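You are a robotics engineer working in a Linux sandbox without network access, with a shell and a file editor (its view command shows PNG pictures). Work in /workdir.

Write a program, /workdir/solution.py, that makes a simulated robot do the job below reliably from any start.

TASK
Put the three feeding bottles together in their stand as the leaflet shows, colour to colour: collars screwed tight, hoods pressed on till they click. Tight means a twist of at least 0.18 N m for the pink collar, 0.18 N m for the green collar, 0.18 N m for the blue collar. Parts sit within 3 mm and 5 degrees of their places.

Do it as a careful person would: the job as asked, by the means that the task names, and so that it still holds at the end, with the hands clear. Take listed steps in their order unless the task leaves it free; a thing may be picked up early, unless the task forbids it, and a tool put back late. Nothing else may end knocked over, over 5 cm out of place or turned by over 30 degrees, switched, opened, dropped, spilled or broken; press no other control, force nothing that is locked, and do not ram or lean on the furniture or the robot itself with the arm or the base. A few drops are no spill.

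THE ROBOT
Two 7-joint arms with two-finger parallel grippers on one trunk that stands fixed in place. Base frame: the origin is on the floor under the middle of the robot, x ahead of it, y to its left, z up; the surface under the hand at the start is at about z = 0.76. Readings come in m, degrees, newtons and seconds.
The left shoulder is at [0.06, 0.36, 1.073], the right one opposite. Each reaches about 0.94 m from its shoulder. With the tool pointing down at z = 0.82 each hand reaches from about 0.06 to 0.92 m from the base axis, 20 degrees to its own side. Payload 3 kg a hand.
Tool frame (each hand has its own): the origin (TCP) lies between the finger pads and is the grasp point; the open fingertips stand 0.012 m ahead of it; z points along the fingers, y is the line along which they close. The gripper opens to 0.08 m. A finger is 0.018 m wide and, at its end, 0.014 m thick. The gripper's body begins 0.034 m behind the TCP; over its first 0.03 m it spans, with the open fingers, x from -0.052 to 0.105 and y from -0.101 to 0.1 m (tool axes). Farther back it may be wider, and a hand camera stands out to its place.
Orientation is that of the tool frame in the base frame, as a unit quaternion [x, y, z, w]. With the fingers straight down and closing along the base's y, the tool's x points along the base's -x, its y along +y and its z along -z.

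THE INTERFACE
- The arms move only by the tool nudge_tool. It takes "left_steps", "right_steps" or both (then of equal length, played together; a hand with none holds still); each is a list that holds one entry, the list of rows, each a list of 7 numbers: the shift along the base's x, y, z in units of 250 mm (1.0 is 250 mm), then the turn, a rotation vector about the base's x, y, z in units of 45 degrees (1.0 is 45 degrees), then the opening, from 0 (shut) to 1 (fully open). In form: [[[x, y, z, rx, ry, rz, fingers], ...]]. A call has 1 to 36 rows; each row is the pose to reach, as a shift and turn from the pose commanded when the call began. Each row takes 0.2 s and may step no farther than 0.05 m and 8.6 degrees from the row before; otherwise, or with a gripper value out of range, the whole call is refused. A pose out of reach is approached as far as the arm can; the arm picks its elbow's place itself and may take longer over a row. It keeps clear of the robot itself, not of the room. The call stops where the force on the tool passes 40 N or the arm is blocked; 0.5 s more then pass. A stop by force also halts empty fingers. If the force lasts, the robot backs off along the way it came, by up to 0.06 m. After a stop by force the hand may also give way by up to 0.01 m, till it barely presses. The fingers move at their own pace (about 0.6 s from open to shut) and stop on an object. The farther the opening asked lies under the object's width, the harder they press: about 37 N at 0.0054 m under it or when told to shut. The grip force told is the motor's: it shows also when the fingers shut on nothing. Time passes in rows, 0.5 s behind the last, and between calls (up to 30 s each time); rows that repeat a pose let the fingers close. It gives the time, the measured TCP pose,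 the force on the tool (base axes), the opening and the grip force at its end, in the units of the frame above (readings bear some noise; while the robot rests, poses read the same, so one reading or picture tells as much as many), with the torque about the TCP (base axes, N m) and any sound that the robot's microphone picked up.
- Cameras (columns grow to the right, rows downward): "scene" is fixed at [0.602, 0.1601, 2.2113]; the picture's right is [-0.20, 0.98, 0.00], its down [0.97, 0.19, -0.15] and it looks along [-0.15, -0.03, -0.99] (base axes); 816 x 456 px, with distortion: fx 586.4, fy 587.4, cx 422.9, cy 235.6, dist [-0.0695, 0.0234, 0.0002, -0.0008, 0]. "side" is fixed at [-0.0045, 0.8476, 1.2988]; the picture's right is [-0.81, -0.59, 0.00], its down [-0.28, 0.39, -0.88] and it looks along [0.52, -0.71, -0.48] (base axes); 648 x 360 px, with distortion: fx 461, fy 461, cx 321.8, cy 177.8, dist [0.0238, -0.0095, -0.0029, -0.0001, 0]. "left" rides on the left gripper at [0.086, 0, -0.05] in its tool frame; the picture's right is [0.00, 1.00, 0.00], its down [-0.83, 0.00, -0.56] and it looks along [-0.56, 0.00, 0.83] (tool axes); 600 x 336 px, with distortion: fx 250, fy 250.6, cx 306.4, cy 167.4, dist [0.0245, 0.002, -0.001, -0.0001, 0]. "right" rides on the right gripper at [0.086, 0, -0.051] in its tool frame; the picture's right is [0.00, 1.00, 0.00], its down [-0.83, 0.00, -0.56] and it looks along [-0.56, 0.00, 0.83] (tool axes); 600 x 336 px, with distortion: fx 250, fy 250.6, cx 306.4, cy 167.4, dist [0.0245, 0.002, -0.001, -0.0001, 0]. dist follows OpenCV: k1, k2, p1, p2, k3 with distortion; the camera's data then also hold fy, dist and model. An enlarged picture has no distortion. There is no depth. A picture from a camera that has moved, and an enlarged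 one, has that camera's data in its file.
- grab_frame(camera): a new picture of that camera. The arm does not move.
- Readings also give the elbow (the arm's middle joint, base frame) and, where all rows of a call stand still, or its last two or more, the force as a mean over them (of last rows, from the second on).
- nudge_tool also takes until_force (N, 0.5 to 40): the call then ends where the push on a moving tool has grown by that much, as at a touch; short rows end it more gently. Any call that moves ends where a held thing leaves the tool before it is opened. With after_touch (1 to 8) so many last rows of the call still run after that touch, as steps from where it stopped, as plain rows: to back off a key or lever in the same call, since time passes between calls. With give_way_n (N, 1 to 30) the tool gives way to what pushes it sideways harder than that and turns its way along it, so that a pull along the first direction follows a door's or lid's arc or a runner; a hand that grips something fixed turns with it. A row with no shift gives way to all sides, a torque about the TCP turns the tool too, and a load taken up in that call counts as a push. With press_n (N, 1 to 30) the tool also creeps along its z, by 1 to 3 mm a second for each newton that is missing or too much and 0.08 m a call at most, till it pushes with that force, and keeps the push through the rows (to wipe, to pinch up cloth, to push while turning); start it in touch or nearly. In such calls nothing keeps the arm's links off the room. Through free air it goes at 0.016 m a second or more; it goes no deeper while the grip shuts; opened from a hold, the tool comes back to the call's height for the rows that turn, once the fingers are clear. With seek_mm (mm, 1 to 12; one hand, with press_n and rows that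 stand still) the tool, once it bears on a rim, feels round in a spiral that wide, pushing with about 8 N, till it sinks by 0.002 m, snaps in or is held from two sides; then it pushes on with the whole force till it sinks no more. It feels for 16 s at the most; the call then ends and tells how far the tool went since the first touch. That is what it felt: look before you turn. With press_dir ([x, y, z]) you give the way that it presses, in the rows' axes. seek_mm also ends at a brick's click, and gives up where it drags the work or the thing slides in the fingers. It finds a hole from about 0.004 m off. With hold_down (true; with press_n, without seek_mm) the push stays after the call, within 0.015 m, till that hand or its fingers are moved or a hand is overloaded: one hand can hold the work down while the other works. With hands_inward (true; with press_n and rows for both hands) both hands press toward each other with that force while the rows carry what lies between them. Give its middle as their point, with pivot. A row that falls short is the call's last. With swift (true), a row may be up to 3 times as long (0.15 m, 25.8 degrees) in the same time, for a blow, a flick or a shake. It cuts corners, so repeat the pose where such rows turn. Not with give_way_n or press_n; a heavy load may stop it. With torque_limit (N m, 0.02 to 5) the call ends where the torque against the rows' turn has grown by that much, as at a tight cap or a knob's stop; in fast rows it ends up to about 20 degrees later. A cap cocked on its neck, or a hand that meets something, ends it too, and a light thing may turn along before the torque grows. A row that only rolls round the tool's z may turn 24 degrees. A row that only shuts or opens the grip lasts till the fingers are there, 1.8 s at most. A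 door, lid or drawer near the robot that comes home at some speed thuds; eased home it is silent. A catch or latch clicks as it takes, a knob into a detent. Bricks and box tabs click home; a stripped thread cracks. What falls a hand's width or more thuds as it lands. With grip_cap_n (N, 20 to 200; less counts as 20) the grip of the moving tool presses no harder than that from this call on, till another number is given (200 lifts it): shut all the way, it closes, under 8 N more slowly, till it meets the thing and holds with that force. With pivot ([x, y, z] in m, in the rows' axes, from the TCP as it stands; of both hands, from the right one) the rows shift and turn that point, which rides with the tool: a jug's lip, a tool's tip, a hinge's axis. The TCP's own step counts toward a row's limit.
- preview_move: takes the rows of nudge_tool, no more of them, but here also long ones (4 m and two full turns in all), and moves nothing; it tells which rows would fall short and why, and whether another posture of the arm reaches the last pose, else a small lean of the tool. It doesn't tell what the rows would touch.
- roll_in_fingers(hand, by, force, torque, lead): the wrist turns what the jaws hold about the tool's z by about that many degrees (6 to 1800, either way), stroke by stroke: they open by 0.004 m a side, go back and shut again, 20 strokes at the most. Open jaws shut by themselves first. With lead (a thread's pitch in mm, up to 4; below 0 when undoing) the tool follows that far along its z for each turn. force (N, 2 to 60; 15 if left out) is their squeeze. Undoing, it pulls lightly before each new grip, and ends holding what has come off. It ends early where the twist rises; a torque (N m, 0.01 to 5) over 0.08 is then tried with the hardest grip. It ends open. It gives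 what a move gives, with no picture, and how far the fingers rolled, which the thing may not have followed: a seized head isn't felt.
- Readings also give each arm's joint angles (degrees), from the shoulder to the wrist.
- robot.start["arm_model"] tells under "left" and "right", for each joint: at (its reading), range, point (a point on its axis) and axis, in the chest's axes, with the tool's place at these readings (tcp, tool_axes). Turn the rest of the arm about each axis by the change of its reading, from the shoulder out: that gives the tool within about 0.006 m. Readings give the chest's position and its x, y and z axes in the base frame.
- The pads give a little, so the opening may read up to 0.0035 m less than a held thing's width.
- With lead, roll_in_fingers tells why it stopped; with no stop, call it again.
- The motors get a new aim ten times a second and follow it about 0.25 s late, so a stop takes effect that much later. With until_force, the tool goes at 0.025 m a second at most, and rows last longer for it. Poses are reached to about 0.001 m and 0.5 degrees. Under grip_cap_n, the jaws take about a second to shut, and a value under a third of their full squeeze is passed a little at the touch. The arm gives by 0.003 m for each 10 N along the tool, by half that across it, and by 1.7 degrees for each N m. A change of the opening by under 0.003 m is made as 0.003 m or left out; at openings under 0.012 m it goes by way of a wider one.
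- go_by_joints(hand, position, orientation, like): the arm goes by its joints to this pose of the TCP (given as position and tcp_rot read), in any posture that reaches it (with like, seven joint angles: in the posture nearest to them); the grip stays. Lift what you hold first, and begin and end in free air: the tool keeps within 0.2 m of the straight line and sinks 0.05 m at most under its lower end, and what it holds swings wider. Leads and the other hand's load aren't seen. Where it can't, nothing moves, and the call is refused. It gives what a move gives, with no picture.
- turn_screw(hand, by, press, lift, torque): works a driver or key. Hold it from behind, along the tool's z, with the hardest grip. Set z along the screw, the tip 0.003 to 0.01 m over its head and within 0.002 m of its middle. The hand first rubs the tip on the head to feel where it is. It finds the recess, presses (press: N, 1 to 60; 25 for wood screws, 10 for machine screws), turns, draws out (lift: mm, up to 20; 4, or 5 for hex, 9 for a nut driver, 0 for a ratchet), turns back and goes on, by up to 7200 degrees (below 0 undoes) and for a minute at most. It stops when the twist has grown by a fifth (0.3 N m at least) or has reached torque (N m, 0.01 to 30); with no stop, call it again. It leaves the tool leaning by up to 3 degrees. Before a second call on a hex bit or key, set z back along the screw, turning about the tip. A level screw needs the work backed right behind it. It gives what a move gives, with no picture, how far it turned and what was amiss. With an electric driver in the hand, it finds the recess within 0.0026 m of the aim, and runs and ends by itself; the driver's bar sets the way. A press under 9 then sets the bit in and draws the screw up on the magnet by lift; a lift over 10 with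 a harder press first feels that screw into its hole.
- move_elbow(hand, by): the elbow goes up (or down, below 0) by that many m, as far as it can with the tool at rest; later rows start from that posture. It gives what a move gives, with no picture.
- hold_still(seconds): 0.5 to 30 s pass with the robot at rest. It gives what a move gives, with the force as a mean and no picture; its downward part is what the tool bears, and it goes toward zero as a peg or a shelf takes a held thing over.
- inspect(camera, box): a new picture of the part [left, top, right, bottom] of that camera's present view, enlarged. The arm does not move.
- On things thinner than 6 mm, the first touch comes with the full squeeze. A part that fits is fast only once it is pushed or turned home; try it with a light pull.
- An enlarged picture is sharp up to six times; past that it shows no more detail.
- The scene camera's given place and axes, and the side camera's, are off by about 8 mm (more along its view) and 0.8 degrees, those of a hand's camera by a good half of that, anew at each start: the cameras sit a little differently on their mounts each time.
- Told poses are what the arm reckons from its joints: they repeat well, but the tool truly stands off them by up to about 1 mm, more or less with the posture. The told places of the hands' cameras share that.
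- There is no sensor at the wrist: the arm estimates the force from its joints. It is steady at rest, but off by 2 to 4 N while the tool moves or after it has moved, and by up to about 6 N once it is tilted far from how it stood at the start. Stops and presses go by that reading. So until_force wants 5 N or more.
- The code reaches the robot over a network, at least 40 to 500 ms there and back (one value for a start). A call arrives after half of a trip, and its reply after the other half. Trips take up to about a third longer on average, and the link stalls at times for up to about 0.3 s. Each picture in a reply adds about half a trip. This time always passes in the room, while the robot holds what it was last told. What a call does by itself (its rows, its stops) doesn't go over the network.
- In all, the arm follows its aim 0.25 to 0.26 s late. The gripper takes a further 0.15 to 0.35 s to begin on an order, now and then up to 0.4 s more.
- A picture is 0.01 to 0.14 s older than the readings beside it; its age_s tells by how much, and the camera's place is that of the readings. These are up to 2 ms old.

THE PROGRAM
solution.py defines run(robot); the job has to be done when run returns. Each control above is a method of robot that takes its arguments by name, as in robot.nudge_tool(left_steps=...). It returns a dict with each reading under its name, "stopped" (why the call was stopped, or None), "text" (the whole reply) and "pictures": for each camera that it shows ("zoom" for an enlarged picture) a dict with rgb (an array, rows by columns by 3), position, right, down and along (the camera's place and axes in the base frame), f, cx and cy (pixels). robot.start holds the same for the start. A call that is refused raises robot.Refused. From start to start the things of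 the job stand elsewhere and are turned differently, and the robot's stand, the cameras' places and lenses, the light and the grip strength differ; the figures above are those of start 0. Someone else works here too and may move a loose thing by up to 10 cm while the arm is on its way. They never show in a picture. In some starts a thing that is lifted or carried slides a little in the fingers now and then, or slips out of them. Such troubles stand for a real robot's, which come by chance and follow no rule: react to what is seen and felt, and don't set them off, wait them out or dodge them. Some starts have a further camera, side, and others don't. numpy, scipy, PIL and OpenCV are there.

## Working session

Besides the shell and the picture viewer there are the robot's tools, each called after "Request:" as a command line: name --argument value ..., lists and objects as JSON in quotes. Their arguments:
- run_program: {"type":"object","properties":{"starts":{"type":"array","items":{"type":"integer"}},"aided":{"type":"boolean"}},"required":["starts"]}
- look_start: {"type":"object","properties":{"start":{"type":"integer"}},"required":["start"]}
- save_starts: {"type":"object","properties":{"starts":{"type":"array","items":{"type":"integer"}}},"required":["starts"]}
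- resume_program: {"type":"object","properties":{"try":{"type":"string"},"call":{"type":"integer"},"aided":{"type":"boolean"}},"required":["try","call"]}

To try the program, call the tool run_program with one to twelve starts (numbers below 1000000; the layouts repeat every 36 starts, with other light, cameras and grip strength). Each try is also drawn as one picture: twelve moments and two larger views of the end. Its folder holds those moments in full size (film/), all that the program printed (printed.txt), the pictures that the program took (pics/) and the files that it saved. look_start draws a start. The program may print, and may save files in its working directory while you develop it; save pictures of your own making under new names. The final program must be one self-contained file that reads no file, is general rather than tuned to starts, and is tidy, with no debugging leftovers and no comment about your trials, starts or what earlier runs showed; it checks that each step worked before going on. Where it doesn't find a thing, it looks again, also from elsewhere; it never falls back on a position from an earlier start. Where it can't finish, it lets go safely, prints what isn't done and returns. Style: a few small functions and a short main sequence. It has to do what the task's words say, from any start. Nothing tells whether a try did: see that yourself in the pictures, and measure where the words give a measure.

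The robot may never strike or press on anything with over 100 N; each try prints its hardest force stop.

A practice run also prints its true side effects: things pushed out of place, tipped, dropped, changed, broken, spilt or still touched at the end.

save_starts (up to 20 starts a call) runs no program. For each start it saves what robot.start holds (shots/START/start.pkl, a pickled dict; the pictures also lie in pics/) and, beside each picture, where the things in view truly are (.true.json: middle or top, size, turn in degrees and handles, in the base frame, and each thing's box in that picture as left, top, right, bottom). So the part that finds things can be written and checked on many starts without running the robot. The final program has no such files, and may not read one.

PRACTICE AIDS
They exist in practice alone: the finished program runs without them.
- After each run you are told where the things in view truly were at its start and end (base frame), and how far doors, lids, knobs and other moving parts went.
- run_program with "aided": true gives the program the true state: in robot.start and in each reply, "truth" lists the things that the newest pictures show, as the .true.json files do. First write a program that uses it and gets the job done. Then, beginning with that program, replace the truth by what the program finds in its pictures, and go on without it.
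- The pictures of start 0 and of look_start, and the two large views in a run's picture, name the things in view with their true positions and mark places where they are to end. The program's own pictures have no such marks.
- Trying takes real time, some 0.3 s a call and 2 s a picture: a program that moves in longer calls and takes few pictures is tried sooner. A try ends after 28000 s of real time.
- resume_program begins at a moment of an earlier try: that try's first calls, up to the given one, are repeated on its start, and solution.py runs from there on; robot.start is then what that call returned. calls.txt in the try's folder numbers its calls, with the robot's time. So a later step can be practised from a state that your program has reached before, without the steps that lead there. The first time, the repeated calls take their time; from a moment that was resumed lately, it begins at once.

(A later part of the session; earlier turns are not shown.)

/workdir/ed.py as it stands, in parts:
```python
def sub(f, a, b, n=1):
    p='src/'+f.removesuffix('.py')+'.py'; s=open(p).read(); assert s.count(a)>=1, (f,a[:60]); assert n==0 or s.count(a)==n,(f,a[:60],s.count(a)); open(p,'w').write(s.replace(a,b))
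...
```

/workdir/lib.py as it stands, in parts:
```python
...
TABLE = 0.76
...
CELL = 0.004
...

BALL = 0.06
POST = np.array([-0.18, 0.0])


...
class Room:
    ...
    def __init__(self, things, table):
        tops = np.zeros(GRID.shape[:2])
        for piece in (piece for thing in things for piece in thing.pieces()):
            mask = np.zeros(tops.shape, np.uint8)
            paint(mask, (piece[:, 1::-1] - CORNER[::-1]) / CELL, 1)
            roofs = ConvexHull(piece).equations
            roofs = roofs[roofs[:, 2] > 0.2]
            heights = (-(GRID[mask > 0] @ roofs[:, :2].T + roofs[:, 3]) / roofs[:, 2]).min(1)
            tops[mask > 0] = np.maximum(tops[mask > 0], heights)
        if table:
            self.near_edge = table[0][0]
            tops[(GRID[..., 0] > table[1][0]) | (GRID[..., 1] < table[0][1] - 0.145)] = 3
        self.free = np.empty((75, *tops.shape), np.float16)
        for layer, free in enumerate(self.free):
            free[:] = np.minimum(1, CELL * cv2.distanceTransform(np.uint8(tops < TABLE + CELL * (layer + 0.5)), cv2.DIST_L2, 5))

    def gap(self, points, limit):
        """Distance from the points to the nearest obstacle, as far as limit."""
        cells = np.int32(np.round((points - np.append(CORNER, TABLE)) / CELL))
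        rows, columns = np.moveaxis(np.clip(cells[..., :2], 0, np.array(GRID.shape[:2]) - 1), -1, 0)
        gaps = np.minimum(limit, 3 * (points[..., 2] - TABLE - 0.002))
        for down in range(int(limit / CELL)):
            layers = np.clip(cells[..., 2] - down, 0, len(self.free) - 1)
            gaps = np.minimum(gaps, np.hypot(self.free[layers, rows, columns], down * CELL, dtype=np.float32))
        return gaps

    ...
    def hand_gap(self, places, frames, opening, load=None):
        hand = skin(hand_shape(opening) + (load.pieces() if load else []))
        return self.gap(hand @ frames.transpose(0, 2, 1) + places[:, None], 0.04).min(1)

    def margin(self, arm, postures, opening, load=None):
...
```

```bash
cd /workdir; time python3 t44.py 038_start79 | tail -2;  python3 - <<'E'
from ed import *
sub('g_room', '''        return self.gap(hand @ frames.transpose(0, 2, 1) + places[:, None], 0.04).min(1)
''', '''        return np.array([self.gap(hand @ frame.T + place, 0.04).min() for place, frame in zip(places, frames)])
''')
E
./build.sh lib.py; time python3 t44.py 038_start79 | tail -18
```

```text
blue bottle (230, 278)
2263
look 11 (332, 600, 3) (245, 245) 4.1
surveyed (235, 245) 9.742719888687134 Counter()
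pink collar (235, 245)
green collar (235, 245)
green hood (235, 245)
tube (235, 245)
blue collar (235, 245)
teat (235, 245)
tube (235, 245)
pink bottle (235, 245)
pink hood (235, 245)
teat (235, 245)
blue hood (235, 245)
green bottle (235, 245)
tube (235, 245)
teat (235, 245)
blue bottle (235, 245)
2263
real	0m25.977s
user	0m25.479s
sys	0m0.401s

real	0m24.769s
user	0m24.556s
sys	0m0.262s
```

```bash
cd /workdir; python3 - <<'E'
from ed import *
sub('g_room', '''        self.free = np.empty((75, *tops.shape), np.float16)
        for layer, free in enumerate(self.free):
            free[:] = np.minimum(1, CELL * cv2.distanceTransform(np.uint8(tops < TABLE + CELL * (layer + 0.5)), cv2.DIST_L2, 5))
''', '''        layers = (cv2.distanceTransform(np.uint8(tops < TABLE + CELL * (layer + 0.5)), cv2.DIST_L2, 5) for layer in range(75))
        self.free = np.array([np.uint8(np.minimum(cells, 30) * (CELL / GRAIN) + 0.5) for cells in layers])
''')
sub('g_room', "np.hypot(self.free[layers, rows, columns], down * CELL, dtype=np.float32)", "np.hypot(GRAIN * self.free[layers, rows, columns], down * CELL)")
sub('g_room', "BALL = 0.06\n", "BALL = 0.06\nGRAIN = 0.0005\n")
E
./build.sh lib.py; time python3 t44.py 038_start79 | tail -18 | head -3;  python3 -m cProfile -s tottime t44.py 038_start79 | grep -A14 "Ordered by"
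```

```text
look 11 (332, 600, 3) (225, 225) 4.3
surveyed (219, 226) 9.803999900817871 Counter()
pink collar (219, 226)
   Ordered by: internal time

   ncalls  tottime  percall  cumtime  percall filename:lineno(function)
    10976    4.215    0.000    5.516    0.001 lib.py:667(gap)
     5785    2.197    0.000    2.591    0.000 lib.py:394(forward)
     5143    1.839    0.000    1.887    0.000 _linalg.py:1689(svd)
      355    1.817    0.005    1.817    0.005 {filter2D}
     3075    1.607    0.001    1.607    0.001 {distanceTransform}
     5143    1.530    0.000    7.435    0.001 lib.py:405(toward)
       41    0.940    0.023    2.773    0.068 lib.py:652(__init__)
    40560    0.895    0.000    0.895    0.000 lib.py:185(project)
   159655    0.831    0.000    0.831    0.000 {method 'reduce' of 'numpy.ufunc' objects}
     5105    0.788    0.000    3.553    0.001 lib.py:223(edges)
   135078    0.722    0.000    0.899    0.000 _methods.py:98(_clip)
     9718    0.537    0.000    0.642    0.000 _linalg.py:382(solve)
real	0m25.153s
user	0m24.842s
sys	0m0.341s
```

```bash
cd /workdir; cat ctx.sh; for s in 72 73 74 75 76 77 78 80 81 82 83; do echo "== $s"; grep -E '!!|REFUSED|stopped|blocked|40 N|passed' runs/038_start$s/trace.txt | grep -v "until_force\|touch \[" | cut -c1-230 | head -12; done
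```

```text
ctx () 
{ 
    grep -n "$2" runs/${R:-034}_start$1/trace.txt | sed -n "${5:-1}p" | cut -d: -f1 | { 
        read n;
        sed -n "$((n-$3)),$((n+$4))p" runs/${R:-034}_start$1/trace.txt | sed 's/stopped in row \([0-9]*\).*as was asked/STOP/; s/; the commanded.* q/ q/; s/, /,/g; s/  */ /g' | cut -c1-190
    }
}
== 72
  46  112.2   l touch  [0.5719, 0.0436, 0.9024] F [0.2, -1.5, 0.6] Tz 0.1  w 0.0398 stopped in row 4 (left hand): the force on the tool changed by as much as was asked; the c q [31, 22, 0, 115, 3, 44, 59]
  48  125.7   l press {'press_n': 10, 'seek_mm': 5} [0.578, 0.0438, 0.8828] F [0.0, -1.0, 0.3] Tz 0.07 0.21 w 0.0398 stopped in row 7 (left hand): it sank and bears again, or is held from two sides; the comm q [32, 25, 0, 114, 2, 
  92  196.0   l touch  [0.5467, 0.2107, 0.8814] F [-0.3, -1.3, -0.2] Tz -0.02  w 0.039 stopped in row 8 (left hand): the force on the tool changed by as much as was asked; the c q [9, 12, 8, 136, -3, 32, -26]
 143  302.8   l touch  [0.401, 0.1881, 0.781] F [0.7, -1.8, 1.6] Tz 0.07  w 0.0066 stopped in row 9 (left hand): the force on the tool changed by as much as was asked; the c q [22, 15, 3, 157, -7, 8, 32]
 315  604.1   r touch  [0.5723, 0.0434, 0.8965] F [0.9, 0.0, -1.2] Tz 0.16  w 0.0523 stopped in row 13 (right hand): the force on the tool changed by as much as was asked; the q [38, 30, 0, 104, 0, 47, 69]
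 339  645.2   r touch  [0.5602, 0.1261, 0.8954] F [1.1, -0.2, -0.2] Tz 0.15  w 0.0523 stopped in row 14 (right hand): the force on the tool changed by as much as was asked; the q [43, 37, 1, 91, 0, 52, 90]
 362  689.2   r touch  [0.5467, 0.2114, 0.8964] F [-0.6, 0.9, -1.1] Tz 0.12  w 0.0523 stopped in row 14 (right hand): the force on the tool changed by as much as was asked; the q [48, 47, 2, 73, -2, 59, -10]
 504  964.0   r press {'press_n': 25, 'torque_limit': 0.45} [0.5734, 0.0436, 0.8957] F [-0.3, 1.6, 1.6] Tz 0.03 0.07 w 0.046 stopped in row 4 (right hand): the torque grew by the amount asked; the commanded pose is  q [36, 30, 3, 
 513  978.4   r press {'press_n': 25, 'torque_limit': 0.45} [0.5733, 0.0431, 0.896] F [0.8, 0.9, -0.8] Tz -0.08 -0.12 w 0.0464 stopped in row 4 (right hand): the torque grew by the amount asked; the commanded pose is  q [34, 30, 5
 522  993.8   r press {'press_n': 25, 'torque_limit': 0.45} [0.5728, 0.043, 0.8959] F [2.1, 2.7, -1.0] Tz -0.14 0.11 w 0.0468 stopped in row 3 (right hand): the torque grew by the amount asked; the commanded pose is  q [33, 30, 6,
 531 1008.0   r press {'press_n': 25, 'torque_limit': 0.45} [0.5728, 0.0431, 0.8961] F [-1.2, 0.6, -0.3] Tz -0.4 0.26 w 0.0468 stopped in row 3 (right hand): the torque grew by the amount asked; the commanded pose is  q [32, 30, 7
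 562 1070.4   l press {'press_n': 25, 'torque_limit': 0.45} [0.5602, 0.1265, 0.8966] F [0.6, 0.6, 1.0] Tz 0.33 -0.08 w 0.0472 stopped in row 5 (left hand): the torque grew by the amount asked; the commanded pose is n q [14, 16, 10
== 73
  36   89.8   l carry  [0.5185, 0.3176, 0.903] F [-0.7, -0.2, -0.4] Tz 0.24  w 0.0316 stopped in row 3 (left hand): the held thing left the tool; the commanded pose is now the  q [16, 2, -11, 145, 0, 33, 80]
  36   89.8 !! the blue bottle slipped out of the fingers
  66  144.0   l touch  [0.5446, 0.0994, 0.903] F [-0.3, -0.7, 1.5] Tz 0.02  w 0.04 stopped in row 4 (left hand): the force on the tool changed by as much as was asked; the c q [28, 16, 1, 124, -2, 45, -15]
  68  158.2   l press {'press_n': 10, 'seek_mm': 5} [0.5466, 0.0996, 0.8821] F [-0.3, -0.2, -0.3] Tz 0.15 0.05 w 0.04 stopped in row 7 (left hand): it sank and bears again, or is held from two sides; the comm q [26, 18, 2, 124, 0,
  90  194.4   l touch  [0.5642, 0.1814, 0.8821] F [-0.8, -1.8, 0.8] Tz 0.26  w 0.0394 stopped in row 8 (left hand): the force on the tool changed by as much as was asked; the c q [18, 15, 1, 130, -1, 35, -25]
 113  228.9   l touch  [0.5838, 0.2642, 0.8816] F [-0.9, -1.4, -0.1] Tz 0.19  w 0.04 stopped in row 8 (left hand): the force on the tool changed by as much as was asked; the c q [11, 14, 0, 131, 0, 34, -35]
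 206  425.8   l touch  [0.4261, 0.2621, 0.7812] F [-0.3, -0.7, 0.0] Tz 0.18  w 0.0067 stopped in row 9 (left hand): the force on the tool changed by as much as was asked; the c q [13, 15, 5, 158, 22, 7, 87]
 255  510.9   l touch  [0.5451, 0.0973, 0.9024] F [-0.1, -1.4, 0.7] Tz 0.14  w 0.02 stopped in row 5 (left hand): the force on the tool changed by as much as was asked; the c q [30, 15, -1, 127, 0, 39, -122]
 331  638.7   r touch  [0.5449, 0.0974, 0.8961] F [1.5, 0.2, 1.6] Tz 0.14  w 0.0516 stopped in row 13 (right hand): the force on the tool changed by as much as was asked; the q [43, 32, 1, 100, 0, 48, -2]
 354  675.3   r touch  [0.5635, 0.1828, 0.8967] F [1.7, 0.9, 2.2] Tz -0.12  w 0.0525 stopped in row 13 (right hand): the force on the tool changed by as much as was asked; the q [45, 45, 2, 77, -2, 58, 3]
 378  717.6   r touch  [0.5841, 0.2642, 0.8985] F [3.3, -0.4, 2.7] Tz 0.09  w 0.0522 stopped in row 14 (right hand): the force on the tool changed by as much as was asked; the q [50, 54, 1, 65, -8, 47, 25]
 520  988.7   l press {'press_n': 25, 'torque_limit': 0.45} [0.5453, 0.0968, 0.8975] F [-2.9, -0.9, 3.6] Tz 0.17 0.4 w 0.0461 stopped in row 5 (left hand): the torque grew by the amount asked; the commanded pose is n q [27, 15, 2,
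== 74
  68  163.8   l touch  [0.5732, 0.0595, 0.9028] F [-0.2, 1.2, 0.3] Tz 0.22  w 0.0394 stopped in row 4 (left hand): the force on the tool changed by as much as was asked; the c q [29, 21, 0, 117, 3, 42, 88]
  70  182.9   l press {'press_n': 10, 'seek_mm': 5} [0.5738, 0.0635, 0.8832] F [-0.8, 1.3, 2.3] Tz 0.12 -0.18 w 0.0388 stopped in row 7 (left hand): it sank and bears again, or is held from two sides; the comm q [30, 22, 0, 119, 3
  92  218.0   r touch  [0.5659, 0.144, 0.8821] F [-1.2, -0.6, 1.4] Tz -0.04  w 0.0388 stopped in row 8 (right hand): the force on the tool changed by as much as was asked; the  q [46, 41, -1, 86, 1, 52, -1]
 114  251.1   l touch  [0.5599, 0.2289, 0.8818] F [-1.0, 1.7, 0.3] Tz 0.04  w 0.0398 stopped in row 8 (left hand): the force on the tool changed by as much as was asked; the c q [14, 12, 1, 134, -1, 34, -14]
 228  464.9 !! the teat is not seen where it was
 312  606.6   r touch  [0.5734, 0.0589, 0.8967] F [1.0, 0.3, 0.0] Tz 0.1  w 0.0513 stopped in row 13 (right hand): the force on the tool changed by as much as was asked; the q [39, 32, 0, 100, 0, 48, -66]
 332  636.5   r touch  [0.5645, 0.1442, 0.8968] F [-0.4, -1.1, -1.6] Tz 0.03  w 0.052 stopped in row 13 (right hand): the force on the tool changed by as much as was asked; the q [43, 40, 2, 86, -2, 54, -89]
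 356  678.1   r touch  [0.5612, 0.2288, 0.8966] F [-0.3, 0.8, 0.0] Tz -0.01  w 0.0527 stopped in row 13 (right hand): the force on the tool changed by as much as was asked; the q [50, 54, 0, 62, 0, 64, -85]
 496  936.5   l press {'press_n': 25, 'torque_limit': 0.45} [0.5748, 0.0589, 0.8969] F [-2.5, 2.1, 2.2] Tz -0.35 0.14 w 0.0456 stopped in row 6 (left hand): the torque grew by the amount asked; the commanded pose is n q [28, 22, 2
 525  993.7   l press {'press_n': 25, 'torque_limit': 0.45} [0.5679, 0.1448, 0.8975] F [-2.0, 2.1, 2.6] Tz 0.14 0.12 w 0.0462 stopped in row 3 (left hand): the torque grew by the amount asked; the commanded pose is n q [15, 15, 8,
 553 1050.8   l press {'press_n': 25, 'torque_limit': 0.45} [0.5622, 0.2292, 0.8971] F [-3.4, 1.8, 4.8] Tz 0.08 -0.06 w 0.0456 stopped in row 5 (left hand): the torque grew by the amount asked; the commanded pose is n q [11, 11, 4
 586 1109.5   r touch  [0.5743, 0.0597, 0.9109] F [-0.2, 0.3, -0.3] Tz 0.25  w 0.053 stopped in row 12 (right hand): the force on the tool changed by as much as was asked; the q [38, 30, 1, 100, -1, 50, -5]
== 75
  53  119.9   l touch  [0.4494, 0.0728, 0.8821] F [0.1, 0.2, 0.5] Tz 0.14  w 0.0394 stopped in row 8 (left hand): the force on the tool changed by as much as was asked; the c q [20, 8, 16, 140, -4, 32, -6]
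  74  153.2   l touch  [0.464, 0.156, 0.8819] F [0.1, -0.6, 0.0] Tz 0.07  w 0.04 stopped in row 8 (left hand): the force on the tool changed by as much as was asked; the c q [17, 4, 10, 147, -2, 29, -17]
  96  185.2   l touch  [0.4773, 0.2402, 0.8814] F [1.9, -1.7, 1.1] Tz -0.05  w 0.0394 stopped in row 8 (left hand): the force on the tool changed by as much as was asked; the c q [16, 2, 0, 150, 0, 28, -28]
 244  501.7   r touch  [0.45, 0.074, 0.9028] F [0.0, 1.5, 1.6] Tz -0.05  w 0.0198 stopped in row 5 (right hand): the force on the tool changed by as much as was asked; the  q [47, 19, 1, 120, 0, 41, -117]
 319  624.5   r touch  [0.4505, 0.0739, 0.8967] F [-0.1, 1.0, 2.4] Tz 0.06  w 0.0521 stopped in row 13 (right hand): the force on the tool changed by as much as was asked; the q [46, 20, 2, 120, -1, 40, -56]
 341  658.3   r touch  [0.4656, 0.1566, 0.8964] F [0.8, 1.6, 2.4] Tz -0.11  w 0.0515 stopped in row 13 (right hand): the force on the tool changed by as much as was asked; the q [51, 30, 1, 102, -1, 47, 8]
 363  695.5   r touch  [0.478, 0.2407, 0.8964] F [0.1, 1.7, 3.4] Tz -0.04  w 0.0521 stopped in row 14 (right hand): the force on the tool changed by as much as was asked; the q [54, 44, 2, 80, -1, 57, 11]
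 505  958.3   l press {'press_n': 25, 'torque_limit': 0.45} [0.4495, 0.0712, 0.8973] F [-1.7, -0.1, 0.2] Tz -0.32 0.43 w 0.0471 stopped in row 3 (left hand): the torque grew by the amount asked; the commanded pose is n q [34, 6, 2
 514  972.0   l press {'press_n': 25, 'torque_limit': 0.45} [0.4498, 0.0706, 0.8971] F [-1.6, -0.7, 1.9] Tz -0.05 0.29 w 0.0468 stopped in row 3 (left hand): the torque grew by the amount asked; the commanded pose is n q [33, 6, 4
 543 1031.1   l press {'press_n': 25, 'torque_limit': 0.45} [0.4649, 0.1551, 0.897] F [0.4, 0.6, 1.0] Tz -0.08 0.16 w 0.0468 stopped in row 7 (left hand): the torque grew by the amount asked; the commanded pose is n q [26, 2, 1, 1
 571 1086.6   l press {'press_n': 25, 'torque_limit': 0.45} [0.4793, 0.2402, 0.8969] F [0.1, -3.3, 0.7] Tz -0.1 0.31 w 0.0471 stopped in row 3 (left hand): the torque grew by the amount asked; the commanded pose is n q [18, -1, -2
 605 1146.0   r touch  [0.4523, 0.0722, 0.9103] F [2.7, 0.7, 2.9] Tz 0.2  w 0.0527 stopped in row 12 (right hand): the force on the tool changed by as much as was asked; the q [45, 18, 2, 120, -1, 42, 18]
== 76
  42   99.2   l touch  [0.4869, 0.2104, 0.8836] F [2.1, 0.6, 1.3] Tz 0.25  w 0.0394 stopped in row 8 (left hand): the force on the tool changed by as much as was asked; the c q [4, 8, 13, 137, 8, 48, 26]
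  64  137.7   l touch  [0.4762, 0.1243, 0.884] F [1.9, -1.7, 1.5] Tz 0.33  w 0.0397 stopped in row 8 (left hand): the force on the tool changed by as much as was asked; the c q [28, 12, 2, 131, -5, 52, -11]
  88  182.3   l touch  [0.4649, 0.0403, 0.8828] F [-0.1, -0.8, 0.2] Tz 0.17  w 0.0397 stopped in row 8 (left hand): the force on the tool changed by as much as was asked; the c q [37, 12, 1, 134, 0, 34, -21]
 153  316.4   l rise  [0.5446, 0.2746, 0.9275] F [1.1, -2.2, 0.2] Tz -0.08  w 0.031 stopped in row 5 (left hand): the held thing left the tool; the commanded pose is now the  heard: thud q [11, 19, -3, 113, 5, 79, 5]
 153  316.4 !! the tube slipped out of the fingers
 183  389.2 !! the tube has swung in the fingers
 221  467.5 !! the tube is not seen where it was
 408  860.4   r touch  [0.4877, 0.2118, 0.9009] F [1.0, -0.1, -0.3] Tz 0.01  w 0.0515 stopped in row 12 (right hand): the force on the tool changed by as much as was asked; the q [52, 40, 1, 85, -1, 55, 24]
 436  910.7   r touch  [0.4754, 0.1247, 0.9004] F [1.1, 0.8, 1.8] Tz 0.12  w 0.0512 stopped in row 13 (right hand): the force on the tool changed by as much as was asked; the q [48, 27, 2, 107, -1, 46, 5]
 457  948.2   r touch  [0.4644, 0.0397, 0.8964] F [-0.4, 0.5, 1.7] Tz 0.05  w 0.0527 stopped in row 13 (right hand): the force on the tool changed by as much as was asked; the q [44, 18, 0, 123, 0, 39, 14]
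 579 1197.5   l press {'press_n': 20, 'torque_limit': 1.0} [0.4655, 0.0389, 0.8964] F [0.4, -0.4, -0.2] Tz 0.11 0.12 w 0.0459 stopped in row 12 (left hand): the force on the tool passed its limit at 40 N (the reading q [-6, 15, 43
 597 1239.7   l press {'press_n': 25, 'torque_limit': 0.45} [0.487, 0.2105, 0.8963] F [0.2, -0.8, 1.5] Tz 0.11 0.12 w 0.0465 stopped in row 5 (left hand): the torque grew by the amount asked; the commanded pose is n q [20, 2, 0, 1
== 77
  63  141.3   r touch  [0.4856, 0.0627, 0.8823] F [-0.9, 0.4, -0.9] Tz 0.11  w 0.0398 stopped in row 8 (right hand): the force on the tool changed by as much as was asked; the  q [45, 23, 0, 117, 0, 40, -1]
  86  179.0   l touch  [0.4867, 0.1488, 0.8842] F [0.2, -0.6, 0.3] Tz 0.05  w 0.0395 stopped in row 8 (left hand): the force on the tool changed by as much as was asked; the c q [25, 12, 2, 131, -2, 52, -2]
 107  211.5   l touch  [0.485, 0.2346, 0.8818] F [0.1, 0.5, 0.8] Tz 0.09  w 0.039 stopped in row 8 (left hand): the force on the tool changed by as much as was asked; the c q [16, 3, 0, 148, 0, 29, -28]
 303  581.5   r touch  [0.485, 0.0642, 0.8972] F [-0.5, 0.0, 1.0] Tz 0.01  w 0.0522 stopped in row 14 (right hand): the force on the tool changed by as much as was asked; the q [45, 22, 0, 117, 0, 41, 16]
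 325  621.9   r touch  [0.4842, 0.1489, 0.8957] F [1.1, -0.2, -0.6] Tz -0.01  w 0.0512 stopped in row 14 (right hand): the force on the tool changed by as much as was asked; the q [49, 31, 2, 101, -1, 47, 6]
 348  665.0   r touch  [0.4846, 0.2346, 0.8967] F [-0.1, -1.7, 0.1] Tz -0.11  w 0.0512 stopped in row 13 (right hand): the force on the tool changed by as much as was asked; the q [53, 43, 2, 80, -1, 56, 10]
 487  936.7   l press {'press_n': 25, 'torque_limit': 0.45} [0.4848, 0.0617, 0.8972] F [-3.2, 1.2, -0.6] Tz -0.09 -0.02 w 0.047 stopped in row 3 (left hand): the torque grew by the amount asked; the commanded pose is n q [30, 11, 
 516  996.4   l press {'press_n': 25, 'torque_limit': 0.45} [0.4855, 0.1485, 0.897] F [-1.7, 2.2, 1.8] Tz 0.02 -0.04 w 0.0457 stopped in row 4 (left hand): the torque grew by the amount asked; the commanded pose is n q [22, 5, 5, 
 545 1060.6   l press {'press_n': 25, 'torque_limit': 0.45} [0.4853, 0.2343, 0.8964] F [-1.1, 1.2, 1.1] Tz -0.02 0.06 w 0.047 stopped in row 3 (left hand): the force on the tool passed its limit at 40 N (the readings q [19, 0, -2,
 554 1074.1   l press {'press_n': 25, 'torque_limit': 0.45} [0.4858, 0.234, 0.8964] F [0.2, 2.1, 1.6] Tz -0.41 0.42 w 0.047 stopped in row 3 (left hand): the torque grew by the amount asked; the commanded pose is n q [18, 0, -2, 1
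 642 1238.6   r touch  [0.4861, 0.2346, 0.9114] F [-0.8, -1.5, 1.0] Tz 0.0  w 0.0525 stopped in row 12 (right hand): the force on the tool changed by as much as was asked; the q [53, 43, 2, 79, -1, 59, 10]
== 78
  43   97.8   l touch  [0.5439, 0.1108, 0.8836] F [-0.6, 0.7, -3.1] Tz 0.09  w 0.0397 stopped in row 8 (left hand): the force on the tool changed by as much as was asked; the c q [27, 22, 0, 116, 4, 56, 9]
  65  134.7   l touch  [0.5742, 0.1921, 0.8836] F [-0.9, -0.9, -2.2] Tz -0.08  w 0.0389 stopped in row 8 (left hand): the force on the tool changed by as much as was asked; the c q [14, 18, 1, 123, 18, 48, -133]
  88  166.9   l touch  [0.6043, 0.2691, 0.8811] F [0.6, 1.7, -2.2] Tz -0.04  w 0.04 stopped in row 8 (left hand): the force on the tool changed by as much as was asked; the c q [8, 17, 1, 127, 0, 36, -140]
 302  566.7   r touch  [0.5397, 0.109, 0.8978] F [-0.9, 0.1, -1.3] Tz -0.09  w 0.0516 stopped in row 13 (right hand): the force on the tool changed by as much as was asked; the q [44, 28, 1, 111, 9, 27, -23]
 326  607.3   r touch  [0.5719, 0.1895, 0.8967] F [-1.4, -1.6, 1.9] Tz -0.08  w 0.0525 stopped in row 14 (right hand): the force on the tool changed by as much as was asked; the q [47, 48, 1, 72, -1, 60, 17]
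 350  648.1   r touch  [0.6024, 0.2684, 0.8983] F [-2.5, -0.8, 0.4] Tz -0.07  w 0.0513 stopped in row 13 (right hand): the force on the tool changed by as much as was asked; the q [50, 59, 0, 56, -7, 51, 24]
 494  915.3   l press {'press_n': 25, 'torque_limit': 0.45} [0.5435, 0.1087, 0.8965] F [1.0, -1.4, 1.6] Tz -0.16 0.13 w 0.0458 stopped in row 5 (left hand): the torque grew by the amount asked; the commanded pose is n q [26, 14, 1
 523  972.8   l press {'press_n': 25, 'torque_limit': 0.45} [0.5749, 0.189, 0.8962] F [0.7, -4.4, -0.2] Tz -0.14 0.07 w 0.0458 stopped in row 3 (left hand): the torque grew by the amount asked; the commanded pose is n q [18, 14, 1
 550 1027.3   l press {'press_n': 25, 'torque_limit': 0.45} [0.6066, 0.2692, 0.8958] F [-1.1, -1.5, -0.6] Tz -0.21 0.27 w 0.0461 stopped in row 6 (left hand): the torque grew by the amount asked; the commanded pose is n q [8, 16, 
 559 1040.8   l press {'press_n': 25, 'torque_limit': 0.45} [0.606, 0.2687, 0.8958] F [-1.4, 1.2, -0.8] Tz -0.15 -0.08 w 0.047 stopped in row 3 (left hand): the torque grew by the amount asked; the commanded pose is n q [8, 16, 2,
 622 1148.7   r touch  [0.5737, 0.1879, 0.9112] F [-1.1, -0.9, 1.1] Tz -0.12  w 0.0525 stopped in row 12 (right hand): the force on the tool changed by as much as was asked; the q [46, 47, 1, 72, -1, 62, 17]
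 648 1193.3   r touch  [0.6031, 0.2669, 0.9131] F [-2.0, -2.6, 0.4] Tz 0.06  w 0.0522 stopped in row 12 (right hand): the force on the tool changed by as much as was asked; the q [50, 57, -1, 58, -6, 51, 23]
== 80
  42  102.6   l touch  [0.6504, 0.019, 0.8817] F [0.0, -0.2, 1.5] Tz 0.1  w 0.0396 stopped in row 8 (left hand): the force on the tool changed by as much as was asked; the c q [30, 36, 0, 96, 0, 48, 76]
  64  140.8   l touch  [0.6555, 0.1036, 0.882] F [-0.7, 0.1, 1.7] Tz 0.11  w 0.0389 stopped in row 8 (left hand): the force on the tool changed by as much as was asked; the c q [23, 30, 0, 105, -1, 44, 54]
  85  174.0   l touch  [0.6617, 0.1879, 0.8822] F [-0.8, 1.5, 0.0] Tz 0.05  w 0.0389 stopped in row 8 (left hand): the force on the tool changed by as much as was asked; the c q [17, 27, -1, 110, 1, 43, 46]
 327  650.1   r touch  [0.6503, 0.0199, 0.8966] F [0.1, -0.3, 1.3] Tz 0.11  w 0.0511 stopped in row 13 (right hand): the force on the tool changed by as much as was asked; the q [32, 38, 1, 90, -1, 52, -12]
 350  692.1   r touch  [0.6553, 0.1034, 0.8961] F [1.2, -1.2, 1.5] Tz 0.14  w 0.0522 stopped in row 13 (right hand): the force on the tool changed by as much as was asked; the q [37, 48, 1, 71, -1, 60, -7]
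 372  732.3   r touch  [0.6602, 0.1874, 0.8979] F [0.6, 0.9, 2.4] Tz 0.22  w 0.0511 stopped in row 14 (right hand): the force on the tool changed by as much as was asked; the q [42, 52, 1, 68, 0, 44, -3]
 513 1016.6   l press {'press_n': 25, 'torque_limit': 0.45} [0.6508, 0.0164, 0.8976] F [-1.7, 0.9, 4.0] Tz 0.03 0.04 w 0.0455 stopped in row 6 (left hand): the torque grew by the amount asked; the commanded pose is n q [26, 34, 4,
 539 1074.9   l press {'press_n': 25, 'torque_limit': 0.45} [0.6568, 0.1025, 0.8968] F [-1.5, -0.2, 2.1] Tz -0.18 0.11 w 0.047 stopped in row 5 (left hand): the torque grew by the amount asked; the commanded pose is n q [19, 29, 5
 565 1129.7   l press {'press_n': 25, 'torque_limit': 0.45} [0.6632, 0.1866, 0.897] F [-0.2, -0.4, 1.4] Tz 0.0 0.03 w 0.047 stopped in row 4 (left hand): the torque grew by the amount asked; the commanded pose is n q [13, 26, 4, 1
 598 1188.8   r touch  [0.6494, 0.0182, 0.91] F [-0.4, 0.0, 2.6] Tz 0.11  w 0.0522 stopped in row 12 (right hand): the force on the tool changed by as much as was asked; the q [32, 36, 1, 90, -1, 53, -42]
 625 1240.1   r touch  [0.6556, 0.1028, 0.9107] F [0.8, 0.4, 3.0] Tz 0.08  w 0.0522 stopped in row 12 (right hand): the force on the tool changed by as much as was asked; the q [37, 48, 2, 70, -2, 62, -6]
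 652 1288.9   r touch  [0.6605, 0.1844, 0.9187] F [1.2, 0.6, 1.5] Tz 0.2  w 0.0511 stopped in row 12 (right hand): the force on the tool changed by as much as was asked; the q [42, 50, 1, 70, 0, 44, -3]
== 81
  43  101.9   r touch  [0.5066, 0.2516, 0.8819] F [0.9, -2.0, 1.7] Tz 0.12  w 0.039 stopped in row 8 (right hand): the force on the tool changed by as much as was asked; the  q [53, 50, 1, 70, 0, 59, 9]
  90  181.1   l touch  [0.5202, 0.08, 0.885] F [1.3, -0.7, -0.7] Tz 0.11  w 0.0393 stopped in row 8 (left hand): the force on the tool changed by as much as was asked; the c q [30, 29, 1, 103, 0, 77, 1]
 138  276.9   l touch  [0.3642, 0.1858, 0.7815] F [-0.2, 0.4, -0.4] Tz 0.17  w 0.0068 stopped in row 9 (left hand): the force on the tool changed by as much as was asked; the c q [36, 12, -1, 161, 29, 9, -129]
 185  366.6 !! the tube does not stay put in the fingers
 253  495.2   l touch  [0.505, 0.2516, 0.9032] F [-0.2, 0.2, -0.5] Tz 0.17  w 0.0199 stopped in row 5 (left hand): the force on the tool changed by as much as was asked; the c q [18, 2, -5, 146, 0, 33, 29]
 278  536.7   r touch  [0.511, 0.1682, 0.9026] F [0.2, -1.6, 3.5] Tz 0.07  w 0.0198 stopped in row 5 (right hand): the force on the tool changed by as much as was asked; the  q [49, 36, 0, 92, 0, 52, 80]
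 303  575.6   r touch  [0.5183, 0.0831, 0.9042] F [-1.7, -0.8, 2.0] Tz 0.07  w 0.0199 stopped in row 5 (right hand): the force on the tool changed by as much as was asked; the  q [44, 27, 0, 107, 0, 46, 59]
 328  619.2   r touch  [0.5047, 0.2526, 0.8959] F [-0.1, -3.1, 2.1] Tz -0.05  w 0.0524 stopped in row 13 (right hand): the force on the tool changed by as much as was asked; the q [54, 49, 0, 70, 0, 61, 84]
 351  656.0   r touch  [0.5113, 0.1687, 0.8971] F [-0.1, -1.4, 2.0] Tz -0.01  w 0.0524 stopped in row 13 (right hand): the force on the tool changed by as much as was asked; the q [51, 37, -1, 92, 1, 52, 94]
 372  696.0   r touch  [0.5157, 0.0825, 0.9016] F [0.5, -1.6, 0.2] Tz -0.01  w 0.0521 stopped in row 12 (right hand): the force on the tool changed by as much as was asked; the q [43, 26, 1, 108, -1, 45, 0]
 515  962.5   l press {'press_n': 25, 'torque_limit': 0.45} [0.5082, 0.2522, 0.8971] F [1.5, 0.5, 1.2] Tz 0.23 -0.1 w 0.0456 stopped in row 6 (left hand): the torque grew by the amount asked; the commanded pose is n q [14, 3, 0, 1
 543 1018.7   l press {'press_n': 25, 'torque_limit': 0.45} [0.5136, 0.1655, 0.898] F [0.9, -1.6, 1.5] Tz -0.05 0.56 w 0.0467 stopped in row 4 (left hand): the torque grew by the amount asked; the commanded pose is n q [18, 7, 5, 
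== 82
  43   93.5   l touch  [0.4299, 0.0372, 0.8841] F [-0.4, -0.3, 1.2] Tz 0.16  w 0.0388 stopped in row 8 (left hand): the force on the tool changed by as much as was asked; the c q [38, 14, 2, 128, 3, 53, 8]
  64  124.1   l touch  [0.5121, 0.0492, 0.8829] F [-0.5, 1.1, -0.2] Tz 0.15  w 0.0391 stopped in row 8 (left hand): the force on the tool changed by as much as was asked; the c q [33, 16, 1, 128, -1, 36, 20]
  86  155.7   l touch  [0.5968, 0.0612, 0.882] F [-0.8, -1.0, 1.8] Tz 0.17  w 0.0395 stopped in row 8 (left hand): the force on the tool changed by as much as was asked; the c q [29, 25, 0, 113, 0, 41, 14]
 283  494.6   r touch  [0.4276, 0.037, 0.897] F [0.3, 0.7, 0.7] Tz 0.0  w 0.0524 stopped in row 13 (right hand): the force on the tool changed by as much as was asked; the q [45, 14, 2, 129, -1, 37, 3]
 306  530.9   r touch  [0.5114, 0.0504, 0.8963] F [0.7, -0.1, 0.6] Tz 0.11  w 0.0513 stopped in row 14 (right hand): the force on the tool changed by as much as was asked; the q [42, 24, 1, 114, 0, 43, -2]
 328  569.0   r touch  [0.5971, 0.0612, 0.8961] F [2.2, -0.3, 1.8] Tz 0.11  w 0.0524 stopped in row 14 (right hand): the force on the tool changed by as much as was asked; the q [37, 34, 2, 96, -1, 50, -6]
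 378  656.6   r press {'press_n': 20, 'torque_limit': 1.0} [0.5132, 0.0504, 0.9022] F [2.6, 0.1, 2.6] Tz -0.05 -0.04 w 0.046 stopped in row 10 (right hand): the force on the tool passed its limit at 40 N (the readin q [56, 24, -14
 467  814.4   l press {'press_n': 25, 'torque_limit': 0.45} [0.4274, 0.0378, 0.8965] F [-0.5, -0.7, 2.8] Tz 0.08 -0.22 w 0.0467 stopped in row 4 (left hand): the torque grew by the amount asked; the commanded pose is n q [38, 7, 3
 476  827.8   l press {'press_n': 25, 'torque_limit': 0.45} [0.4275, 0.0376, 0.8966] F [-1.6, 0.5, 3.6] Tz -0.05 -0.31 w 0.0467 stopped in row 3 (left hand): the torque grew by the amount asked; the commanded pose is n q [38, 7, 4
 504  882.4   r press {'press_n': 25, 'torque_limit': 0.45} [0.5125, 0.0509, 0.8967] F [1.6, 1.6, 3.4] Tz -0.17 -0.02 w 0.0471 stopped in row 5 (right hand): the torque grew by the amount asked; the commanded pose is  q [40, 24, 2
 529  934.6   l press {'press_n': 25, 'torque_limit': 0.45} [0.598, 0.0596, 0.8966] F [-1.8, 0.1, 3.1] Tz -0.14 -0.12 w 0.0467 stopped in row 4 (left hand): the torque grew by the amount asked; the commanded pose is n q [27, 24, 2
 563  991.3   r touch  [0.4284, 0.0377, 0.9104] F [1.4, 0.5, 2.5] Tz 0.03  w 0.0528 stopped in row 12 (right hand): the force on the tool changed by as much as was asked; the q [47, 12, 1, 129, 0, 39, 3]
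== 83
  68  156.0   l touch  [0.438, 0.1597, 0.8827] F [0.0, 0.2, 0.1] Tz -0.05  w 0.0396 stopped in row 8 (left hand): the force on the tool changed by as much as was asked; the c q [27, 0, 1, 151, 0, 29, -33]
  92  198.6   l touch  [0.4426, 0.0728, 0.8836] F [0.4, -0.6, 0.7] Tz 0.07  w 0.0398 stopped in row 8 (left hand): the force on the tool changed by as much as was asked; the c q [37, 13, 1, 130, -3, 52, -5]
 172  397.6   r touch  [0.6222, -0.2954, 0.78] F [0.4, 0.0, 0.0] Tz 0.03  w 0.0067 stopped in row 8 (right hand): the force on the tool changed by as much as was asked; the  q [7, 32, 0, 123, 8, 25, 90]
 270  580.6   r touch  [0.4433, 0.0733, 0.9026] F [-2.6, 1.2, 0.8] Tz 0.07  w 0.0197 stopped in row 5 (right hand): the force on the tool changed by as much as was asked; the  q [48, 18, 1, 121, -1, 40, 19]
 296  631.2   r touch  [0.4343, 0.2446, 0.8965] F [-0.3, 0.8, 1.7] Tz 0.06  w 0.0523 stopped in row 13 (right hand): the force on the tool changed by as much as was asked; the q [57, 40, 1, 87, -1, 54, 14]
 312  663.8 REFUSED it found no way there; nothing moved [0.43072670807124025, 0.15163700167683328, 1.0399008094812583] [46.0, 6.0, 5.0, 128.0, -38.0, 11.0, 14.0]
 312  663.8 REFUSED it found no way there; nothing moved [0.3711473643811437, 0.13021616804945735, 0.9476615167170326] [53.0, 14.0, -8.0, 130.0, -86.0, -9.0, 45.0]
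 314  668.9 REFUSED it found no way there; nothing moved [0.43072670807124025, 0.15163700167683328, 1.0399008094812583] [46.0, 6.0, 5.0, 128.0, -38.0, 11.0, 14.0]
 321  680.8   r touch  [0.4364, 0.1582, 0.8985] F [-1.9, -1.7, -1.2] Tz 0.0  w 0.0511 stopped in row 13 (right hand): the force on the tool changed by as much as was asked; the q [52, 24, 2, 118, -7, 23, 15]
 343  718.6   r touch  [0.4431, 0.0738, 0.8965] F [-1.3, 0.7, 0.4] Tz -0.01  w 0.0526 stopped in row 13 (right hand): the force on the tool changed by as much as was asked; the q [48, 19, 0, 121, 0, 40, 4]
 482 1008.0   r press {'press_n': 25, 'torque_limit': 0.45} [0.4349, 0.2464, 0.8967] F [-1.8, -1.4, 0.9] Tz 0.0 -0.04 w 0.0461 stopped in row 5 (right hand): the torque grew by the amount asked; the commanded pose is  q [57, 40, 2
 508 1063.7   l press {'press_n': 25, 'torque_limit': 0.45} [0.4388, 0.1588, 0.897] F [-1.1, -1.1, 2.3] Tz -0.04 0.11 w 0.0458 stopped in row 2 (left hand): the torque grew by the amount asked; the commanded pose is n q [28, -2, 0
```

View /workdir/runs/038_start77/film.png

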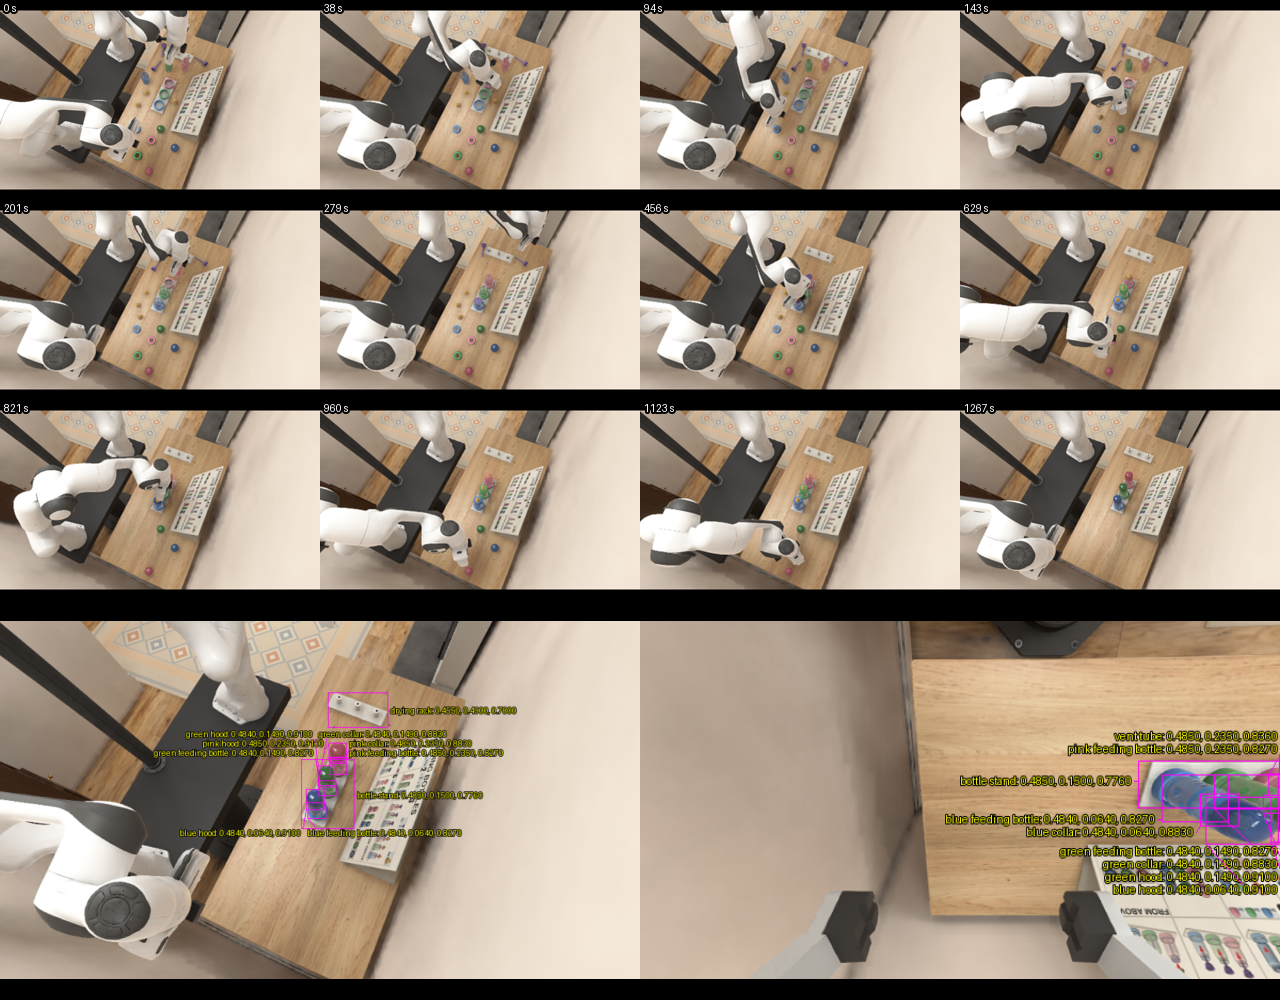

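```bash
cd /workdir; grep -E "== add|verify|note_top" runs/038_start77/trace.txt | cut -c1-150 | sed -n '/add teat/,$p' | head -50; cat t20.py
```

```text
 208  426.6 == add teat blue
 226  456.5    fit note_top flange moved [-1.4, -0.8, -0.0] turned 0.0 match 1.00 [0.4851, 0.0636, 0.8855]
 230  464.3 == verify left blue
 232  465.7 look 57 left verify
 232  465.7    fit verify teat moved [-0.2, -0.0, 0.0] turned 0.0 match 0.97 [0.4849, 0.0635, 0.9041]
 232  465.7 == add teat green
 252  499.9    fit note_top flange moved [-0.6, -0.6, 0.0] turned 0.0 match 1.00 [0.4852, 0.1488, 0.8855]
 256  507.7 == verify right green
 258  509.1 look 62 right verify
 258  509.1    fit verify teat moved [-0.4, -0.9, 0.0] turned 0.0 match 0.97 [0.4848, 0.1479, 0.9041]
 258  509.1 == add teat pink
 276  536.3    fit note_top flange moved [0.3, 0.4, 0.0] turned 0.0 match 1.00 [0.4856, 0.2359, 0.8855]
 280  543.7 == verify right pink
 282  545.0 look 67 right verify
 282  545.0    fit verify teat moved [-0.1, -0.9, 0.0] turned 0.0 match 0.98 [0.4856, 0.235, 0.9041]
 282  545.0 == add collar blue
 301  575.8    fit note_top teat moved [0.4, -0.4, 0.0] turned 0.0 match 0.95 [0.4853, 0.0631, 0.9041]
 305  584.8 == add collar green
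 323  616.0    fit note_top teat moved [-0.0, 0.1, 0.0] turned 0.0 match 0.98 [0.4848, 0.148, 0.9041]
 327  625.5 == add collar pink
 346  659.4    fit note_top teat moved [-0.1, -0.1, 0.0] turned 0.0 match 0.99 [0.4855, 0.2349, 0.9041]
 568 1103.7 == add hood blue
 587 1135.0    fit note_top nipple moved [0.8, -0.4, 0.0] turned 0.0 match 1.00 [0.4854, 0.062, 0.9096]
 593 1147.9 == verify right blue
 595 1149.3 look 90 right verify
 595 1149.3    fit verify blue hood moved [-1.5, 1.7, 0.0] turned 0.0 match 0.45 [0.4832, 0.0642, 0.9098]
 595 1149.3 == add hood green
 614 1183.0    fit note_top nipple moved [0.2, -1.2, 0.0] turned 0.0 match 0.98 [0.4847, 0.1472, 0.9096]
 620 1195.9 == verify right green
 622 1197.3 look 95 right verify
 622 1197.3    fit verify green hood moved [0.8, 0.5, 0.0] turned 0.0 match 0.57 [0.4853, 0.1489, 0.9098]
 622 1197.3 == add hood pink
 640 1233.0    fit note_top nipple moved [0.7, -1.5, 0.0] turned 0.0 match 0.99 [0.485, 0.2329, 0.9096]
 646 1245.8 == verify right pink
 648 1247.2 look 100 right verify
 648 1247.2    fit verify pink hood moved [1.1, 0.8, 0.0] turned 0.0 match 0.61 [0.4854, 0.2352, 0.9098]
# looks with the bench's things overlaid: t20.py cols RUN:idx ...
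from t16 import *
def show(run,i,W=600,H=400):
    v,=views_of(run,[i]); b=bench_at(run,i); e=v.e
    k=min(W/v.im.shape[1],H/v.im.shape[0]); im=cv2.resize(v.im,None,fx=k,fy=k,interpolation=cv2.INTER_CUBIC)
    T=[(t,(255,0,0)) for t in b.things()]+[(Thing(**e['state']['loads'][e['side']=='right']).placed(*e['pose']),(0,255,0))]*bool(e['load']) if e['load'] else [(t,(255,0,0)) for t in b.things()]
    for t,col in T:
        for u in (v.project(v.outline(t)[0])+.5)*k-.5:
            if 0<=u[0]<im.shape[1]-1 and 0<=u[1]<im.shape[0]-1: im[int(round(u[1])),int(round(u[0]))]=col
    out=np.zeros((H,W,3),np.uint8); out[:im.shape[0],:im.shape[1]]=im[:H,:W]
    cv2.putText(out,f'{run[-3:]}:{i} {e["who"]} c{e["call"]}',(5,15),0,.55,(255,255,255),2)
    return out
def runname(a,base=os.environ.get('R','029')): return f'{base}_start'+a if 'start' not in a else a
if __name__=='__main__':
    sheet([show(runname(a.split(':')[0]),int(a.split(':')[1])) for a in sys.argv[2:]],int(sys.argv[1]))
```

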